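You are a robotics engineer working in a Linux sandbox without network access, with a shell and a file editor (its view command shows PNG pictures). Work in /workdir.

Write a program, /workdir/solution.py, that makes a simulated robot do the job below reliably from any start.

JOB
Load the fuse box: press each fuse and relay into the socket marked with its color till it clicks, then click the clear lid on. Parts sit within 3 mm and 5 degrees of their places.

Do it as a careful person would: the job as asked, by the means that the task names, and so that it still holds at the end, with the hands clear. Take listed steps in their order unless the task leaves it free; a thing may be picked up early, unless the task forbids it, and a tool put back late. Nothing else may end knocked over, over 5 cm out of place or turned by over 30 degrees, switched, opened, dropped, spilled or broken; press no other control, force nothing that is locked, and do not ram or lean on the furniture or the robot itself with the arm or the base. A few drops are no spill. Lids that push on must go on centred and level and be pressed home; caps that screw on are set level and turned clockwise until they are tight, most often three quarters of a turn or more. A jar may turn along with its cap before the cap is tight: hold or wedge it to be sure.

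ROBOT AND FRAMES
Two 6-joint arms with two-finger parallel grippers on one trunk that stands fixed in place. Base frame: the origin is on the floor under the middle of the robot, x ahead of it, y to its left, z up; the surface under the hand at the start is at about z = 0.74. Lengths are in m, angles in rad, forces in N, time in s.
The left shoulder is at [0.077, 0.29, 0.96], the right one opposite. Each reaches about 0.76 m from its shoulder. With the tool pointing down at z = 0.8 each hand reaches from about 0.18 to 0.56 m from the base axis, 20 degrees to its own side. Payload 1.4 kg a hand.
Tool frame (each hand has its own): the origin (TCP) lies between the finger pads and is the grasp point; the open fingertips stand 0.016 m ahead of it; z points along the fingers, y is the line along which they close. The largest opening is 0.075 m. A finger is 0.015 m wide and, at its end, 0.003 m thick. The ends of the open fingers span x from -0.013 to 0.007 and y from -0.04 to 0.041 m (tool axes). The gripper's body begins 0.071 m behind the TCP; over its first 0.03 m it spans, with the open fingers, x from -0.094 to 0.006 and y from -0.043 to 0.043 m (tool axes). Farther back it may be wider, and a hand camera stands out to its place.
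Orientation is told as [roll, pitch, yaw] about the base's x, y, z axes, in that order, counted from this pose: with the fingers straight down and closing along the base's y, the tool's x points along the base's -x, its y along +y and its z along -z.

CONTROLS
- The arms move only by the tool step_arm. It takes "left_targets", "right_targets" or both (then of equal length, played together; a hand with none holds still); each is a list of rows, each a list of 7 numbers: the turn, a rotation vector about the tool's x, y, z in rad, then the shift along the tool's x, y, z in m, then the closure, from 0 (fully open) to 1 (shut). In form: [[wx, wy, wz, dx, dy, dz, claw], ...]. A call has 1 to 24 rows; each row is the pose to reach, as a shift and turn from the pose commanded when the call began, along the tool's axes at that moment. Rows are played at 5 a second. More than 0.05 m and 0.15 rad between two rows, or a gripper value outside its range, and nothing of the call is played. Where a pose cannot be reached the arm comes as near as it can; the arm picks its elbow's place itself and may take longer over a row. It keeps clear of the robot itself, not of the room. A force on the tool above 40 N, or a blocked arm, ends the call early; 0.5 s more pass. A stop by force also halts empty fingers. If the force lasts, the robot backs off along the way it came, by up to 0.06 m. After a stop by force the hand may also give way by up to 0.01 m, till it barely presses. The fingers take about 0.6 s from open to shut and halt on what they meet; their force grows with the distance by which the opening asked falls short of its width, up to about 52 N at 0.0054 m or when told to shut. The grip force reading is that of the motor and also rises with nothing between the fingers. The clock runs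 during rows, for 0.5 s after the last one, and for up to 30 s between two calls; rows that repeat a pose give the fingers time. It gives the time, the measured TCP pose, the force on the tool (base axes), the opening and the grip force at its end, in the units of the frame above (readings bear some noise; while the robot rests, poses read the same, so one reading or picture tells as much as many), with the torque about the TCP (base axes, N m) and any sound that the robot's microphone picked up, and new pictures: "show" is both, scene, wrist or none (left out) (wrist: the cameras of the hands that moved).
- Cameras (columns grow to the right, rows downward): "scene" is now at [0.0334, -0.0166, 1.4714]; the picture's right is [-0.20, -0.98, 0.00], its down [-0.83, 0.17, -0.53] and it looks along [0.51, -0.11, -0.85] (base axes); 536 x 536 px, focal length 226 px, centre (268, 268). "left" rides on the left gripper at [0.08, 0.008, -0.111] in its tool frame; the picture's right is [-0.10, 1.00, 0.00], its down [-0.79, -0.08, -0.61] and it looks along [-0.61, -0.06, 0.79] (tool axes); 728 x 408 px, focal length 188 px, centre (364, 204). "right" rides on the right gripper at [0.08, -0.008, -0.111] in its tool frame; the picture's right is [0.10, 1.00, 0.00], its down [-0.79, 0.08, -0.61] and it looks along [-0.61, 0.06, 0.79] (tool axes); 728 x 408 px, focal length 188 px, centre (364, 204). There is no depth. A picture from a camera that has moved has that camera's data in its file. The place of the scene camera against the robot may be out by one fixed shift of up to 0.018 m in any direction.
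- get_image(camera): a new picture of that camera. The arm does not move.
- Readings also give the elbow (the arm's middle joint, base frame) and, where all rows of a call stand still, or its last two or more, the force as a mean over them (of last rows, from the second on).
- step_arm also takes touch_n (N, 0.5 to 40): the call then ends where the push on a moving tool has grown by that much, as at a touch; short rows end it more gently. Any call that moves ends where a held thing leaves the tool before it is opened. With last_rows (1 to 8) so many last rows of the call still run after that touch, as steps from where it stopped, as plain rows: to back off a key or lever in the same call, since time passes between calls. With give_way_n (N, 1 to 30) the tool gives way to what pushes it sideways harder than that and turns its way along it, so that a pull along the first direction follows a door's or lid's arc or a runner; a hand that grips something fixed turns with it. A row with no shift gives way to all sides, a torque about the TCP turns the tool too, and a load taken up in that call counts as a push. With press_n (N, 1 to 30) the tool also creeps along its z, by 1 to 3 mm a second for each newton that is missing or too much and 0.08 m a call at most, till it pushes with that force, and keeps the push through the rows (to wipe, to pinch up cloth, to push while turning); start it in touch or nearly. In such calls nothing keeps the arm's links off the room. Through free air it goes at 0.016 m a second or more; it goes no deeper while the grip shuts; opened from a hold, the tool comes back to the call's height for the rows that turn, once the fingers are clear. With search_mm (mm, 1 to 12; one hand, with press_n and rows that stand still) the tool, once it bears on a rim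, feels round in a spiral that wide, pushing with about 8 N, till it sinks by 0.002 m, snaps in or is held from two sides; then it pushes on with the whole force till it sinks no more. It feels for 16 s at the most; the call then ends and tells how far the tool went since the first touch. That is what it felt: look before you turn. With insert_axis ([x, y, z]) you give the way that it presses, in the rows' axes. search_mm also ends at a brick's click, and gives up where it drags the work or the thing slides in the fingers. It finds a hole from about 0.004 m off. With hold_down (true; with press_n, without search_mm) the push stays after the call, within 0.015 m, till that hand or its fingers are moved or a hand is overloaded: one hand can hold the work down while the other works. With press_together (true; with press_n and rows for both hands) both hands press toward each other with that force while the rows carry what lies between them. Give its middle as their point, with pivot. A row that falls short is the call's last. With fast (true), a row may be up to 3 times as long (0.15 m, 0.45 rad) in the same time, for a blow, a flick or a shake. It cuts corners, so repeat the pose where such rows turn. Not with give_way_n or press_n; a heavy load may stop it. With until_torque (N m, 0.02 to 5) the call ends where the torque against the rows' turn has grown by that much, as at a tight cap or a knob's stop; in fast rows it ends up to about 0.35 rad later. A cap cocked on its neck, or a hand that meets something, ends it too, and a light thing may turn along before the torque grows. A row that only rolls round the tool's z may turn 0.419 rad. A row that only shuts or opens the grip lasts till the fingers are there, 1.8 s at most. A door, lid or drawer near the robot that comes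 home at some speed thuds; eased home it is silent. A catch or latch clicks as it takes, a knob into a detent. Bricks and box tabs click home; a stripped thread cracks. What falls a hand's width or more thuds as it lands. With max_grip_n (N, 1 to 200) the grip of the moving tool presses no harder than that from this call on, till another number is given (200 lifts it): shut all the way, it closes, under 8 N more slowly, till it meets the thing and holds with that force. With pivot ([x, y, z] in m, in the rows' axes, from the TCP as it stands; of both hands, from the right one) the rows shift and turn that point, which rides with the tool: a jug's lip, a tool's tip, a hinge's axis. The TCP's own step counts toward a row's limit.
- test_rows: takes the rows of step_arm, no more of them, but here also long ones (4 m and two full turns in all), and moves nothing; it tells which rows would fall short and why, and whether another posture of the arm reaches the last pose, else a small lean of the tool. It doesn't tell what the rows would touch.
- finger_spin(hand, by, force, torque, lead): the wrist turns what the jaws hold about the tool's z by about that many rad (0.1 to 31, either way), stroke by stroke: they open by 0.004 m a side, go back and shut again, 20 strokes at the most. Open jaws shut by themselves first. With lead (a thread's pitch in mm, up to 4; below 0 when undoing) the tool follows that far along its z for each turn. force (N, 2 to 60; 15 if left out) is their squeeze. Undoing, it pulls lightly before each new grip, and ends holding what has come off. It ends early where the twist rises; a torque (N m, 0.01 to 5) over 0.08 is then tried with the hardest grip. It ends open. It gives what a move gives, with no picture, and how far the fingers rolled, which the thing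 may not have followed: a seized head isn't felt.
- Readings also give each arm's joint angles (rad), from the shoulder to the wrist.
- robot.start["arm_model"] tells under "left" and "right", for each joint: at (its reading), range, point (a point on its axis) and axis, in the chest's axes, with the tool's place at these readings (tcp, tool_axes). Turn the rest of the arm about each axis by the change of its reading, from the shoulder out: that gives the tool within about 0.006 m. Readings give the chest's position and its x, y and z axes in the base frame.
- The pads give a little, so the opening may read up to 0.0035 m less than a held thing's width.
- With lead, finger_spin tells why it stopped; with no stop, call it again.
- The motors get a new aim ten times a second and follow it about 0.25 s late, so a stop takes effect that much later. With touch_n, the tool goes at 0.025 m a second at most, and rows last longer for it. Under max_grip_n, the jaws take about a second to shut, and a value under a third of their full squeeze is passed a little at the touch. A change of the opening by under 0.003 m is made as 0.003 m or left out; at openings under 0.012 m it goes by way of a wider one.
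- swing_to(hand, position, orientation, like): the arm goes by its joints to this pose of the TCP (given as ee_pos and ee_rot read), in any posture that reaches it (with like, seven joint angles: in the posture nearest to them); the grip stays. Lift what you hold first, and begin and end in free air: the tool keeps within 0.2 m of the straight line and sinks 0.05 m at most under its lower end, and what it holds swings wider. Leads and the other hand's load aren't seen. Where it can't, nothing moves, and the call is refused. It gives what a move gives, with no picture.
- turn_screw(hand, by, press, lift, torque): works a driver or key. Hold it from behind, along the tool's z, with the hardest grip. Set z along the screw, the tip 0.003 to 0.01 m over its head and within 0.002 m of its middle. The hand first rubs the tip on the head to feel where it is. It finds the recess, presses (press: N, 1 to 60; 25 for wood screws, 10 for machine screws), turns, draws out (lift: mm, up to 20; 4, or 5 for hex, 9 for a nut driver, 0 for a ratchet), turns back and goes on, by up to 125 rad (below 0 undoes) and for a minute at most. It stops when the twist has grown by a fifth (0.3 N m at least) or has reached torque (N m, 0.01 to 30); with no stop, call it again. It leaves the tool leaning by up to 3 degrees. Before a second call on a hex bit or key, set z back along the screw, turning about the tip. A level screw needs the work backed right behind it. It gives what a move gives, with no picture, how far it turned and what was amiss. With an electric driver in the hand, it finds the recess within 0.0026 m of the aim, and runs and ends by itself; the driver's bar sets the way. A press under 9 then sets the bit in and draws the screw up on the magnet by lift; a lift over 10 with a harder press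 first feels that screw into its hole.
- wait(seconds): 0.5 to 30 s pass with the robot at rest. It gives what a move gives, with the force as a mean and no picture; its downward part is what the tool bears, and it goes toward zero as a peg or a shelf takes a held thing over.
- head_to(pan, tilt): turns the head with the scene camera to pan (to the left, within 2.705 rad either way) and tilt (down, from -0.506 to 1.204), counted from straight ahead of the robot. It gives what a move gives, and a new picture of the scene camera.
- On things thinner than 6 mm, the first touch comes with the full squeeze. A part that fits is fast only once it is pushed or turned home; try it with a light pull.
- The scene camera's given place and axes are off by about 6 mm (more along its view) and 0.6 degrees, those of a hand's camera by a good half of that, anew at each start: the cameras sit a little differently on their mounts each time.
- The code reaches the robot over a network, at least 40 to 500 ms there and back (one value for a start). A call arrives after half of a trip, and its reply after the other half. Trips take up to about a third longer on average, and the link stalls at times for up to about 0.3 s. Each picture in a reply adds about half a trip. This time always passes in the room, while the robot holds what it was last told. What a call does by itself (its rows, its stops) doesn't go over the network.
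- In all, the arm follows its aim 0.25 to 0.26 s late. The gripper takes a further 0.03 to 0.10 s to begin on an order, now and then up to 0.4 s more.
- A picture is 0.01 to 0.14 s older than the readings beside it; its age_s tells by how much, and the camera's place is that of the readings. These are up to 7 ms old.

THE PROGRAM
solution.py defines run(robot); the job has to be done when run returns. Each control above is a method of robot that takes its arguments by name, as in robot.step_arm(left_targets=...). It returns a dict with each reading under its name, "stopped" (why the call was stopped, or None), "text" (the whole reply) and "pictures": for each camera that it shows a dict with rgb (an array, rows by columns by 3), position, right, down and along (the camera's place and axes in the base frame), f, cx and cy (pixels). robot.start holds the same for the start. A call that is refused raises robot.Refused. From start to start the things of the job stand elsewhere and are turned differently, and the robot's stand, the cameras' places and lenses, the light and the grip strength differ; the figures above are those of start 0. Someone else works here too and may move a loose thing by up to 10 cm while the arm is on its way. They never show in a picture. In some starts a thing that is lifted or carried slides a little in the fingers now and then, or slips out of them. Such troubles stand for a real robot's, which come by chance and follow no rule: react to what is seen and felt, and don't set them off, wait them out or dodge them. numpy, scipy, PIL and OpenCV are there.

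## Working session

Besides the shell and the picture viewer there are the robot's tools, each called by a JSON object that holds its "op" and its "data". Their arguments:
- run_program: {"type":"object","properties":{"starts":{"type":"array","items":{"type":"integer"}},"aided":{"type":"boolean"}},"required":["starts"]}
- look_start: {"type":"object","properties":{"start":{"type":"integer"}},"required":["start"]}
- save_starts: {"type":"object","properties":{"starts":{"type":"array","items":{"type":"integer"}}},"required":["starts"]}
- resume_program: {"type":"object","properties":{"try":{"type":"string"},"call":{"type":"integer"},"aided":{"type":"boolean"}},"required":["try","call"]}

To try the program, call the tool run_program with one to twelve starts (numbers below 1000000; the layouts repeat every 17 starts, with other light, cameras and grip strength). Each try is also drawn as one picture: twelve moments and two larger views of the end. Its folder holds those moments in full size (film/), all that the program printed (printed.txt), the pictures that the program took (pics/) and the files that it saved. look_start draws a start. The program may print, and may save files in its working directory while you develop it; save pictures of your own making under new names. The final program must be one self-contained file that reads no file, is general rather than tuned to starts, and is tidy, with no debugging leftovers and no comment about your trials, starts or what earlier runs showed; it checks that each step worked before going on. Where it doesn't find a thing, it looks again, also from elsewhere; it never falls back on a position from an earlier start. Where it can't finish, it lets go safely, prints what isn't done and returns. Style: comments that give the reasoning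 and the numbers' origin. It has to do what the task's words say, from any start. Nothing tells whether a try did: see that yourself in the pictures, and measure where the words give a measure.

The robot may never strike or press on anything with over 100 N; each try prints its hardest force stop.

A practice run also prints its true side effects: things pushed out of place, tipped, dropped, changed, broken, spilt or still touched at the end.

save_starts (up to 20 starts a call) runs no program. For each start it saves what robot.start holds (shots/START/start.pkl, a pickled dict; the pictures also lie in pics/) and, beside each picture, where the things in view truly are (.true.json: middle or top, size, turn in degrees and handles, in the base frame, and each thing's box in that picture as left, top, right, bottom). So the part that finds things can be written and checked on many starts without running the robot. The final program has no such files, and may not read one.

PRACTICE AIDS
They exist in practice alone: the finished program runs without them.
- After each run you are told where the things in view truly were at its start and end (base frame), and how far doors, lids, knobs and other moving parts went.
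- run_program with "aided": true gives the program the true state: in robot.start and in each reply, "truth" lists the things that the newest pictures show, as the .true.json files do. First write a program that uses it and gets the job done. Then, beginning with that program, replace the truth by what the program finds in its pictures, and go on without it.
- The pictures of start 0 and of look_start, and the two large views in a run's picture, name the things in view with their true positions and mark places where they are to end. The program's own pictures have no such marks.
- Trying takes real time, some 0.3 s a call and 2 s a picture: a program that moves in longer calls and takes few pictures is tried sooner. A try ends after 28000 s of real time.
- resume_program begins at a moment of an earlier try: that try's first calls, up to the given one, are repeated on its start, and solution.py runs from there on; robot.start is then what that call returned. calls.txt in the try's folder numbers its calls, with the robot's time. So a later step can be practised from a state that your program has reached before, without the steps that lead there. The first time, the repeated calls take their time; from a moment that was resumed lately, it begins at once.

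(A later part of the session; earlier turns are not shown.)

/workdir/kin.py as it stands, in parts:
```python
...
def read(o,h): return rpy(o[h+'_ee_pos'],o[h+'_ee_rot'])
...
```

View /workdir/v/a.png

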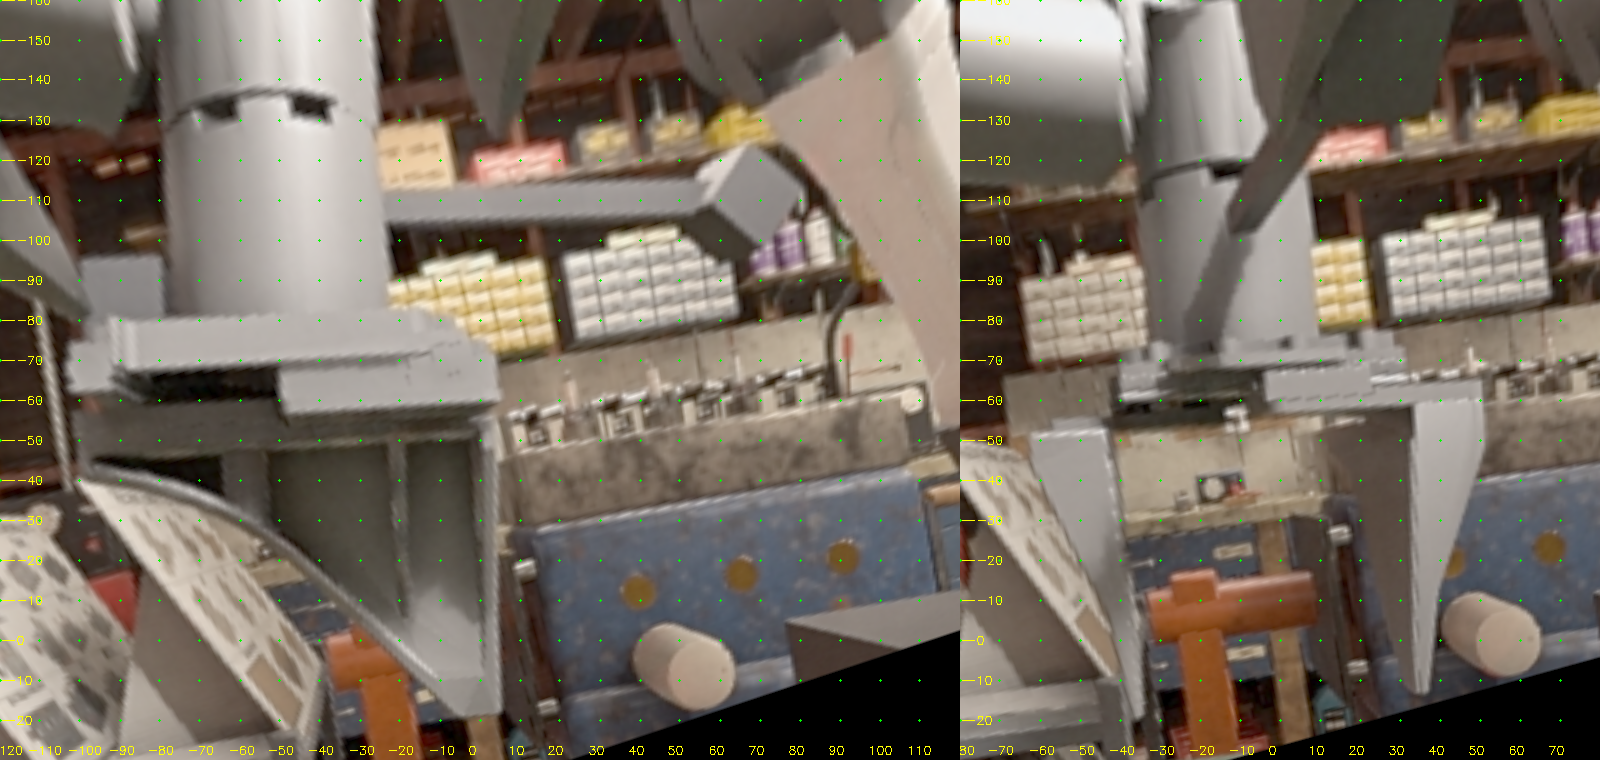

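```bash
cd /workdir
mkdir -p src; cat > build.sh <<'EOF'
#!/bin/bash
cd /workdir; python3 - <<'P'
import glob
open('fusebox.py','w').write('\n\n'.join(open(f).read().strip('\n')+'\n' for f in sorted(glob.glob('src/*.py'))))
P
python3 -c "import fusebox"
EOF
chmod +x build.sh
cat > src/10_geometry.py <<'EOF'
"""Load the fuse box: eight fuses, three relays, then the clear lid."""
import itertools

import cv2
import numpy as np
from scipy import ndimage
from scipy.spatial import ConvexHull
from scipy.spatial.transform import Rotation

MM = 0.001
DEG = np.pi / 180
UP = np.array([0.0, 0.0, 1.0])


# ---------------------------------------------------------------- rigid motions
# Poses are 4 x 4 matrices; all helpers also take stacks of them.

def pose(rotation=np.eye(3), position=(0, 0, 0)):
    rotation, position = np.asarray(rotation, float), np.asarray(position, float)
    out = np.zeros(np.broadcast_shapes(rotation.shape[:-2], position.shape[:-1]) + (4, 4))
    out[..., :3, :3], out[..., :3, 3], out[..., 3, 3] = rotation, position, 1
    return out


def shift(position):
    return pose(position=position)


def turn(axis, angle):
    """Rotation about the x (0), y (1) or z (2) axis."""
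    angle = np.asarray(angle, float)
    i, j = (axis + 1) % 3, (axis + 2) % 3
    out = np.zeros(angle.shape + (4, 4))
    out[..., axis, axis] = out[..., 3, 3] = 1
    out[..., i, i] = out[..., j, j] = np.cos(angle)
    out[..., j, i], out[..., i, j] = np.sin(angle), -np.sin(angle)
    return out


def inv(frame):
    back = np.swapaxes(frame[..., :3, :3], -1, -2)
    return pose(back, -(back @ frame[..., :3, 3:])[..., 0])


def apply(frame, points):
    """Points (n, 3), given in a frame, as seen from outside it."""
    return points @ np.swapaxes(frame[..., :3, :3], -1, -2) + frame[..., None, :3, 3]


def twist(frame):
    """Rotation vector and shift of one pose."""
    return np.r_[Rotation.from_matrix(frame[:3, :3]).as_rotvec(), frame[:3, 3]]


def untwist(six):
    six = np.asarray(six, float)
    return pose(Rotation.from_rotvec(np.array(six[..., :3])).as_matrix(), six[..., 3:])


def norm(vectors):
    return np.linalg.norm(vectors, axis=-1)


def unit(vectors):
    return vectors / np.maximum(norm(vectors), 1e-12)[..., None]


def grid(*axes):
    """All combinations of the given values, one array for each axis."""
    return [a.ravel() for a in np.meshgrid(*axes, indexing="ij")]


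# ---------------------------------------------------------------- arm kinematics
# Link sizes and joint ranges are those of robot.start["arm_model"]. The six angles are:
# swivel, shoulder, elbow, wrist pitch, wrist side tilt, roll.

ARM_BASE = {"left": np.array([0.06, 0.3, 0.96]), "right": np.array([0.06, -0.3, 0.96])}
SHOULDER_OUT, UPPER_ARM, WRIST_LINK = 0.02, 0.264, 0.074
FOREARM, FOREARM_BEND = np.hypot(0.245, 0.06), np.arctan2(0.06, 0.245)
WRIST_TO_TCP = np.array([0.044, 0.0, 0.1663])
TOOL_DOWN = pose(np.diag([-1.0, 1.0, -1.0]))
# The elbow is kept 0.2 rad short of straight, where small shifts would need large turns.
JOINT_LOW = np.array([-1.6, -1.0, FOREARM_BEND + 0.2, -1.536, -1.536, -2.059])
JOINT_HIGH = np.array([1.6, 2.059, 2.9, 1.536, 1.536, 2.059])


def arm_points(side, q):
    """Elbow, wrist pitch joint and wrist centre."""
    swivel, shoulder, elbow, pitch = np.moveaxis(q[..., :4], -1, 0)
    out = np.stack([np.cos(swivel), np.sin(swivel), 0 * swivel], -1)
    point, points = ARM_BASE[side] + SHOULDER_OUT * out, []
    for length, lean in ((UPPER_ARM, shoulder), (FOREARM, shoulder + elbow - FOREARM_BEND),
                         (WRIST_LINK, shoulder + elbow + pitch)):
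        point = point + length * (np.sin(lean)[..., None] * out + np.cos(lean)[..., None] * UP)
        points.append(point)
    return points


def forward(side, q):
    frame = (turn(2, q[..., 0]) @ turn(1, q[..., 1:4].sum(-1) - np.pi) @ turn(0, q[..., 4])
             @ turn(2, q[..., 5]) @ TOOL_DOWN)
    frame[..., :3, 3] = arm_points(side, q)[2] + frame[..., :3, :3] @ WRIST_TO_TCP
    return frame


def inverse(side, tool):
    """Joint angles (elbow up) for tool poses; out of reach shows as an elbow out of range."""
    wrist = tool[..., :3, 3] - tool[..., :3, :3] @ WRIST_TO_TCP - ARM_BASE[side]
    swivel = np.arctan2(wrist[..., 1], wrist[..., 0])
    m = turn(2, -swivel) @ tool @ TOOL_DOWN
    pitch = np.arctan2(m[..., 0, 2], m[..., 2, 2])
    out = np.hypot(wrist[..., 0], wrist[..., 1]) - SHOULDER_OUT + WRIST_LINK * np.sin(pitch)
    up = wrist[..., 2] + WRIST_LINK * np.cos(pitch)
    cosine = (out ** 2 + up ** 2 - UPPER_ARM ** 2 - FOREARM ** 2) / (2 * UPPER_ARM * FOREARM)
    bend = np.arccos(np.clip(cosine, -1, 1))
    shoulder = np.arctan2(out, up) - np.arctan2(FOREARM * np.sin(bend), UPPER_ARM + FOREARM * np.cos(bend))
    elbow = bend + FOREARM_BEND
    return np.stack([swivel, shoulder, elbow, pitch + np.pi - shoulder - elbow,
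                     -np.arcsin(np.clip(m[..., 1, 2], -1, 1)), np.arctan2(m[..., 1, 0], m[..., 1, 1])], -1)


def joint_room(q):
    """How far the nearest joint is from its end; below 0 the pose is out of reach."""
    return np.minimum(q - JOINT_LOW, JOINT_HIGH - q).min(-1)


def jacobian(side, q):
    """Turn (rows 0-2) and shift (rows 3-5) of the TCP in base axes for each joint."""
    here, step = forward(side, q), 1e-6
    moved = forward(side, q + step * np.eye(6))
    spin = Rotation.from_matrix(moved[:, :3, :3] @ here[:3, :3].T).as_rotvec()
    return np.c_[spin, moved[:, :3, 3] - here[:3, 3]].T / step


def gravity_load(q):
    """Rough gravity torque (N m) on each joint; it only scales the sag that is calibrated."""
    def energy(angles):
        elbow, wrist, _ = arm_points("left", angles)
        hand = apply(forward("left", angles), np.array([[-0.035, 0, -0.11]]))[..., 0, :]
        return 9.81 * (1.2 * elbow[..., 2] + 0.95 * wrist[..., 2] + 0.9 * hand[..., 2])
    q = q[..., None, :]
    return (energy(q + 1e-5 * np.eye(6)) - energy(q)) / 1e-5


# ---------------------------------------------------------------- shapes

def corners(x, y, z):
    """Corners (m) of a box whose three ranges are given in mm."""
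    return np.array(list(itertools.product(x, y, z)), float) * MM


class Solid:
    """A union of convex pieces, for clearance and line-of-sight checks."""

    def __init__(self, *pieces):
        self.pieces = pieces
        self.planes = [np.unique(ConvexHull(p).equations.round(6), axis=0).astype(np.float32) for p in pieces]
        points = np.vstack(pieces)
        self.low, self.high = points.min(0), points.max(0)

    def distance(self, points):
        """Lower bound of the distance to points in the solid's frame; below 0 inside."""
        flat = points.reshape(-1, 3).astype(np.float32).T
        gaps = [(p[:, :3] @ flat + p[:, 3:]).max(0) for p in self.planes]
        return np.min(gaps, 0).reshape(points.shape[:-1])

    def blocks(self, eye, points, grow=0.0):
        """Whether the solid, grown by a margin, lies between the eye and each point."""
        hidden = np.zeros(len(points), bool)
        for p in self.planes:
            start = (p[:, :3] @ eye + p[:, 3] - grow)[:, None]
            if start.max() < 0:
                continue                                   # the camera's own housing
            rate = p[:, :3] @ (points - eye).T
            cross = -start / np.where(np.abs(rate) < 1e-9, 1e-9, rate)
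            enter = np.where(rate < 0, cross, 0).max(0)
            hidden |= enter < np.where(rate < 0, 1, np.minimum(cross, 1)).min(0)
        return hidden


# The hand in its tool frame (mm). The tip is as the task gives it; the rest was measured in
# pictures from the other hand: a finger is a wedge, straight on the camera's side (+x) and
# flaring at 45 degrees on the other. Rows: z, least x, thickness.
FINGER_FRONT, FINGER_TIP, FULL_OPENING = 7, 16, 0.075
FINGER_PROFILE = np.array([(16, -11, 3), (8, -14, 4), (-10, -31, 7.5), (-31, -52, 15), (-52, -97, 20)])
HAND_PIECES = [corners((-100, 8), (-48, 48), (-84, -52)),            # body and finger racks
               corners((-75, -13), (-31, 31), (-140, -84)),          # grip motor
               corners((-110, 22), (-66, 66), (-270, -135)),         # wrist motors, at any roll
               corners((-15, 75), (-12, 12), (-117, -105)),          # camera stalk
               np.array([(x, y, z) for x, z in ((88, -103), (105, -124), (88, -137), (71, -116))
                         for y in (-30, 30)]) * MM]                  # camera


def finger_section(z, opening):
    """Corners of both fingers' cross-sections at a height z (mm)."""
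    back, thick = (np.interp(-z, -FINGER_PROFILE[:, 0], FINGER_PROFILE[:, k]) for k in (1, 2))
    inner = opening / 2 / MM
    return [corners((back, FINGER_FRONT), (sign * inner, sign * (inner + thick)), (z,)) for sign in (1, -1)]


def hand_solid(opening):
    cuts = [finger_section(z, opening) for z in (16, -10, -31, -52)]
    fingers = [np.vstack([a[k], b[k]]) for a, b in zip(cuts, cuts[1:]) for k in (0, 1)]
    return Solid(*fingers, *HAND_PIECES)


def hand_points(opening):
    """Points on the hand's surface, closest together at the fingertips."""
    points = []
    for z, count in ((16, 4), (11, 4), (5, 4), (-2, 5), (-10, 5), (-20, 5), (-31, 5), (-42, 6), (-52, 7)):
        for a, b, c, d in finger_section(z, opening):
            points += [np.linspace(a, c, count), np.linspace(b, d, count)]
    for piece in HAND_PIECES:
        pairs = np.array(list(itertools.combinations(piece, 2)))
        points += [piece, np.unique(pairs.mean(1).round(5), axis=0)]
    return np.vstack(points)


def clearance(points, things, limit=0.03):
    """Least distance (up to a limit) from each set of points (..., n, 3) to (pose, solid) things."""
    flat = points.reshape(-1, 3)
    gaps = np.full(len(flat), limit, np.float32)
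    low, high = flat.min(0) - limit, flat.max(0) + limit
    for frame, solid in things:
        box = apply(frame, corners(*np.c_[solid.low, solid.high] / MM))
        if (box.min(0) > high).any() or (box.max(0) < low).any():
            continue
        near = np.flatnonzero(((flat > box.min(0) - limit) & (flat < box.max(0) + limit)).all(1))
        if len(near):
            gaps[near] = np.minimum(gaps[near], solid.distance(apply(inv(frame), flat[near])))
    return gaps.reshape(points.shape[:-1]).min(-1)
EOF
cat > /tmp/j.py <<'EOF'
import sys;sys.path.insert(0,'/workdir')
import pickle,numpy as np,cv2
T=[]
for h in ('left','right'):
  acc=[]
  for s in range(17):
    a=pickle.load(open(f'shots/{s}/start.pkl','rb'))['pictures'][h]['rgb'][165:300,220:520]
    acc.append(((a/255.)**.6*255).astype(np.uint8))
  T.append(np.hstack([cv2.resize(acc[i][::-1,::-1,::-1],None,fx=2,fy=2,interpolation=cv2.INTER_CUBIC) for i in (2,7,12)]))
cv2.imwrite('v/a.png',np.vstack(T))
EOF
python3 /tmp/j.py; ./build.sh
```

```text
(no output)
```

View /workdir/v/a.png

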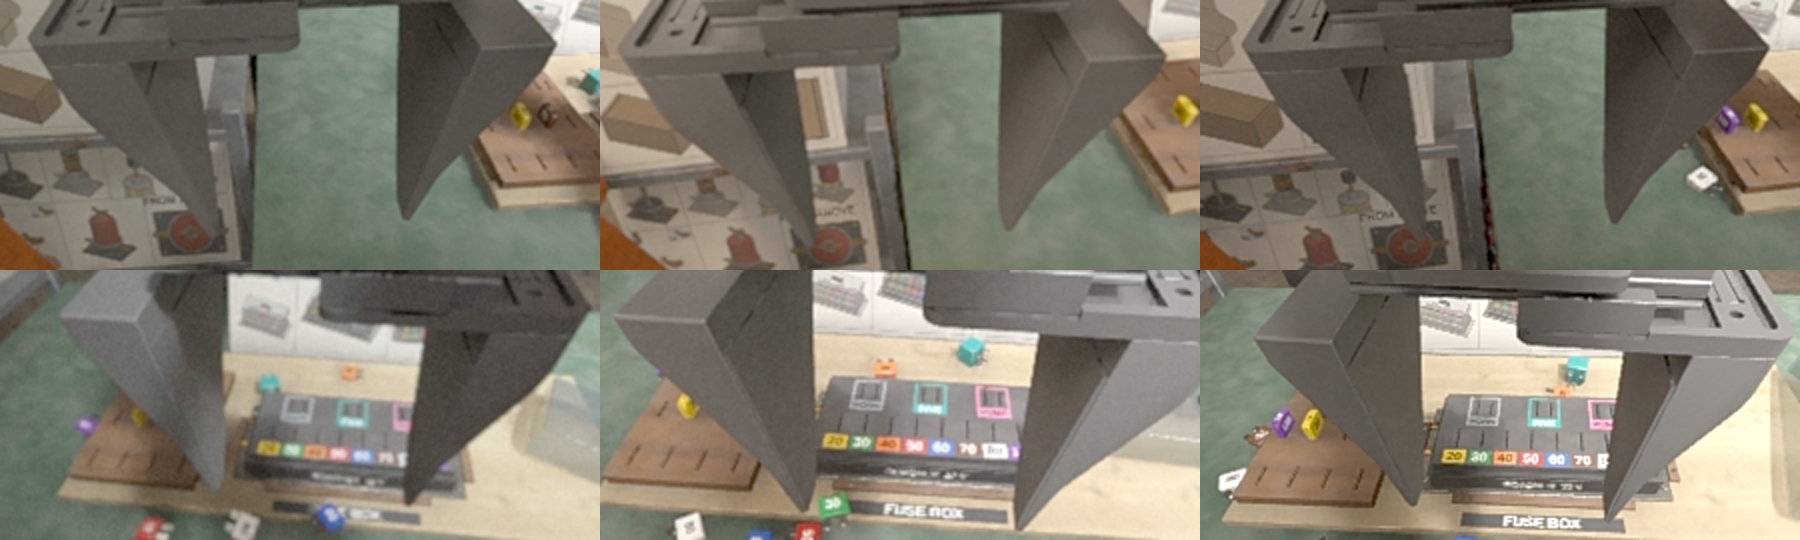

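```bash
cd /workdir; ls; cat build.sh; cat src/10_geometry.py
```

```text
__pycache__
build.sh
fusebox.py
kin.py
loc.py
mont.py
pics
runs
shots
solution.py
src
start0
v
#!/bin/bash
cd /workdir; python3 - <<'P'
import glob
open('fusebox.py','w').write('\n\n'.join(open(f).read().strip('\n')+'\n' for f in sorted(glob.glob('src/*.py'))))
P
python3 -c "import fusebox"
"""Load the fuse box: eight fuses, three relays, then the clear lid."""
import itertools

import cv2
import numpy as np
from scipy import ndimage
from scipy.spatial import ConvexHull
from scipy.spatial.transform import Rotation

MM = 0.001
DEG = np.pi / 180
UP = np.array([0.0, 0.0, 1.0])


# ---------------------------------------------------------------- rigid motions
# Poses are 4 x 4 matrices; all helpers also take stacks of them.

def pose(rotation=np.eye(3), position=(0, 0, 0)):
    rotation, position = np.asarray(rotation, float), np.asarray(position, float)
    out = np.zeros(np.broadcast_shapes(rotation.shape[:-2], position.shape[:-1]) + (4, 4))
    out[..., :3, :3], out[..., :3, 3], out[..., 3, 3] = rotation, position, 1
    return out


def shift(position):
    return pose(position=position)


def turn(axis, angle):
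    """Rotation about the x (0), y (1) or z (2) axis."""
    angle = np.asarray(angle, float)
    i, j = (axis + 1) % 3, (axis + 2) % 3
    out = np.zeros(angle.shape + (4, 4))
    out[..., axis, axis] = out[..., 3, 3] = 1
    out[..., i, i] = out[..., j, j] = np.cos(angle)
    out[..., j, i], out[..., i, j] = np.sin(angle), -np.sin(angle)
    return out


def inv(frame):
    back = np.swapaxes(frame[..., :3, :3], -1, -2)
    return pose(back, -(back @ frame[..., :3, 3:])[..., 0])


def apply(frame, points):
    """Points (n, 3), given in a frame, as seen from outside it."""
    return points @ np.swapaxes(frame[..., :3, :3], -1, -2) + frame[..., None, :3, 3]


def twist(frame):
    """Rotation vector and shift of one pose."""
    return np.r_[Rotation.from_matrix(frame[:3, :3]).as_rotvec(), frame[:3, 3]]


def untwist(six):
    six = np.asarray(six, float)
    return pose(Rotation.from_rotvec(np.array(six[..., :3])).as_matrix(), six[..., 3:])


def norm(vectors):
    return np.linalg.norm(vectors, axis=-1)


def unit(vectors):
    return vectors / np.maximum(norm(vectors), 1e-12)[..., None]


def grid(*axes):
    """All combinations of the given values, one array for each axis."""
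    return [a.ravel() for a in np.meshgrid(*axes, indexing="ij")]


# ---------------------------------------------------------------- arm kinematics
# Link sizes and joint ranges are those of robot.start["arm_model"]. The six angles are:
# swivel, shoulder, elbow, wrist pitch, wrist side tilt, roll.

ARM_BASE = {"left": np.array([0.06, 0.3, 0.96]), "right": np.array([0.06, -0.3, 0.96])}
SHOULDER_OUT, UPPER_ARM, WRIST_LINK = 0.02, 0.264, 0.074
FOREARM, FOREARM_BEND = np.hypot(0.245, 0.06), np.arctan2(0.06, 0.245)
WRIST_TO_TCP = np.array([0.044, 0.0, 0.1663])
TOOL_DOWN = pose(np.diag([-1.0, 1.0, -1.0]))
# The elbow is kept 0.2 rad short of straight, where small shifts would need large turns.
JOINT_LOW = np.array([-1.6, -1.0, FOREARM_BEND + 0.2, -1.536, -1.536, -2.059])
JOINT_HIGH = np.array([1.6, 2.059, 2.9, 1.536, 1.536, 2.059])


def arm_points(side, q):
    """Elbow, wrist pitch joint and wrist centre."""
    swivel, shoulder, elbow, pitch = np.moveaxis(q[..., :4], -1, 0)
    out = np.stack([np.cos(swivel), np.sin(swivel), 0 * swivel], -1)
    point, points = ARM_BASE[side] + SHOULDER_OUT * out, []
    for length, lean in ((UPPER_ARM, shoulder), (FOREARM, shoulder + elbow - FOREARM_BEND),
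                         (WRIST_LINK, shoulder + elbow + pitch)):
        point = point + length * (np.sin(lean)[..., None] * out + np.cos(lean)[..., None] * UP)
        points.append(point)
    return points


def forward(side, q):
    frame = (turn(2, q[..., 0]) @ turn(1, q[..., 1:4].sum(-1) - np.pi) @ turn(0, q[..., 4])
             @ turn(2, q[..., 5]) @ TOOL_DOWN)
    frame[..., :3, 3] = arm_points(side, q)[2] + frame[..., :3, :3] @ WRIST_TO_TCP
    return frame


def inverse(side, tool):
    """Joint angles (elbow up) for tool poses; out of reach shows as an elbow out of range."""
    wrist = tool[..., :3, 3] - tool[..., :3, :3] @ WRIST_TO_TCP - ARM_BASE[side]
    swivel = np.arctan2(wrist[..., 1], wrist[..., 0])
    m = turn(2, -swivel) @ tool @ TOOL_DOWN
    pitch = np.arctan2(m[..., 0, 2], m[..., 2, 2])
    out = np.hypot(wrist[..., 0], wrist[..., 1]) - SHOULDER_OUT + WRIST_LINK * np.sin(pitch)
    up = wrist[..., 2] + WRIST_LINK * np.cos(pitch)
    cosine = (out ** 2 + up ** 2 - UPPER_ARM ** 2 - FOREARM ** 2) / (2 * UPPER_ARM * FOREARM)
    bend = np.arccos(np.clip(cosine, -1, 1))
    shoulder = np.arctan2(out, up) - np.arctan2(FOREARM * np.sin(bend), UPPER_ARM + FOREARM * np.cos(bend))
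    elbow = bend + FOREARM_BEND
    return np.stack([swivel, shoulder, elbow, pitch + np.pi - shoulder - elbow,
                     -np.arcsin(np.clip(m[..., 1, 2], -1, 1)), np.arctan2(m[..., 1, 0], m[..., 1, 1])], -1)


def joint_room(q):
    """How far the nearest joint is from its end; below 0 the pose is out of reach."""
    return np.minimum(q - JOINT_LOW, JOINT_HIGH - q).min(-1)


def jacobian(side, q):
    """Turn (rows 0-2) and shift (rows 3-5) of the TCP in base axes for each joint."""
    here, step = forward(side, q), 1e-6
    moved = forward(side, q + step * np.eye(6))
    spin = Rotation.from_matrix(moved[:, :3, :3] @ here[:3, :3].T).as_rotvec()
    return np.c_[spin, moved[:, :3, 3] - here[:3, 3]].T / step


def gravity_load(q):
    """Rough gravity torque (N m) on each joint; it only scales the sag that is calibrated."""
    def energy(angles):
        elbow, wrist, _ = arm_points("left", angles)
        hand = apply(forward("left", angles), np.array([[-0.035, 0, -0.11]]))[..., 0, :]
        return 9.81 * (1.2 * elbow[..., 2] + 0.95 * wrist[..., 2] + 0.9 * hand[..., 2])
    q = q[..., None, :]
    return (energy(q + 1e-5 * np.eye(6)) - energy(q)) / 1e-5


# ---------------------------------------------------------------- shapes

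def corners(x, y, z):
    """Corners (m) of a box whose three ranges are given in mm."""
    return np.array(list(itertools.product(x, y, z)), float) * MM


class Solid:
    """A union of convex pieces, for clearance and line-of-sight checks."""

    def __init__(self, *pieces):
        self.pieces = pieces
        self.planes = [np.unique(ConvexHull(p).equations.round(6), axis=0).astype(np.float32) for p in pieces]
        points = np.vstack(pieces)
        self.low, self.high = points.min(0), points.max(0)

    def distance(self, points):
        """Lower bound of the distance to points in the solid's frame; below 0 inside."""
        flat = points.reshape(-1, 3).astype(np.float32).T
        gaps = [(p[:, :3] @ flat + p[:, 3:]).max(0) for p in self.planes]
        return np.min(gaps, 0).reshape(points.shape[:-1])

    def blocks(self, eye, points, grow=0.0):
        """Whether the solid, grown by a margin, lies between the eye and each point."""
        hidden = np.zeros(len(points), bool)
        for p in self.planes:
            start = (p[:, :3] @ eye + p[:, 3] - grow)[:, None]
            if start.max() < 0:
                continue                                   # the camera's own housing
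            rate = p[:, :3] @ (points - eye).T
            cross = -start / np.where(np.abs(rate) < 1e-9, 1e-9, rate)
            enter = np.where(rate < 0, cross, 0).max(0)
            hidden |= enter < np.where(rate < 0, 1, np.minimum(cross, 1)).min(0)
        return hidden


# The hand in its tool frame (mm). The tip is as the task gives it; the rest was measured in
# pictures from the other hand: a finger is a wedge, straight on the camera's side (+x) and
# flaring at 45 degrees on the other. Rows: z, least x, thickness.
FINGER_FRONT, FINGER_TIP, FULL_OPENING = 7, 16, 0.075
FINGER_PROFILE = np.array([(16, -11, 3), (8, -14, 4), (-10, -31, 7.5), (-31, -52, 15), (-52, -97, 20)])
HAND_PIECES = [corners((-100, 8), (-48, 48), (-84, -52)),            # body and finger racks
               corners((-75, -13), (-31, 31), (-140, -84)),          # grip motor
               corners((-110, 22), (-66, 66), (-270, -135)),         # wrist motors, at any roll
               corners((-15, 75), (-12, 12), (-117, -105)),          # camera stalk
               np.array([(x, y, z) for x, z in ((88, -103), (105, -124), (88, -137), (71, -116))
                         for y in (-30, 30)]) * MM]                  # camera


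def finger_section(z, opening):
    """Corners of both fingers' cross-sections at a height z (mm)."""
    back, thick = (np.interp(-z, -FINGER_PROFILE[:, 0], FINGER_PROFILE[:, k]) for k in (1, 2))
    inner = opening / 2 / MM
    return [corners((back, FINGER_FRONT), (sign * inner, sign * (inner + thick)), (z,)) for sign in (1, -1)]


def hand_solid(opening):
    cuts = [finger_section(z, opening) for z in (16, -10, -31, -52)]
    fingers = [np.vstack([a[k], b[k]]) for a, b in zip(cuts, cuts[1:]) for k in (0, 1)]
    return Solid(*fingers, *HAND_PIECES)


def hand_points(opening):
    """Points on the hand's surface, closest together at the fingertips."""
    points = []
    for z, count in ((16, 4), (11, 4), (5, 4), (-2, 5), (-10, 5), (-20, 5), (-31, 5), (-42, 6), (-52, 7)):
        for a, b, c, d in finger_section(z, opening):
            points += [np.linspace(a, c, count), np.linspace(b, d, count)]
    for piece in HAND_PIECES:
        pairs = np.array(list(itertools.combinations(piece, 2)))
        points += [piece, np.unique(pairs.mean(1).round(5), axis=0)]
    return np.vstack(points)


def clearance(points, things, limit=0.03):
    """Least distance (up to a limit) from each set of points (..., n, 3) to (pose, solid) things."""
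    flat = points.reshape(-1, 3)
    gaps = np.full(len(flat), limit, np.float32)
    low, high = flat.min(0) - limit, flat.max(0) + limit
    for frame, solid in things:
        box = apply(frame, corners(*np.c_[solid.low, solid.high] / MM))
        if (box.min(0) > high).any() or (box.max(0) < low).any():
            continue
        near = np.flatnonzero(((flat > box.min(0) - limit) & (flat < box.max(0) + limit)).all(1))
        if len(near):
            gaps[near] = np.minimum(gaps[near], solid.distance(apply(inv(frame), flat[near])))
    return gaps.reshape(points.shape[:-1]).min(-1)
```

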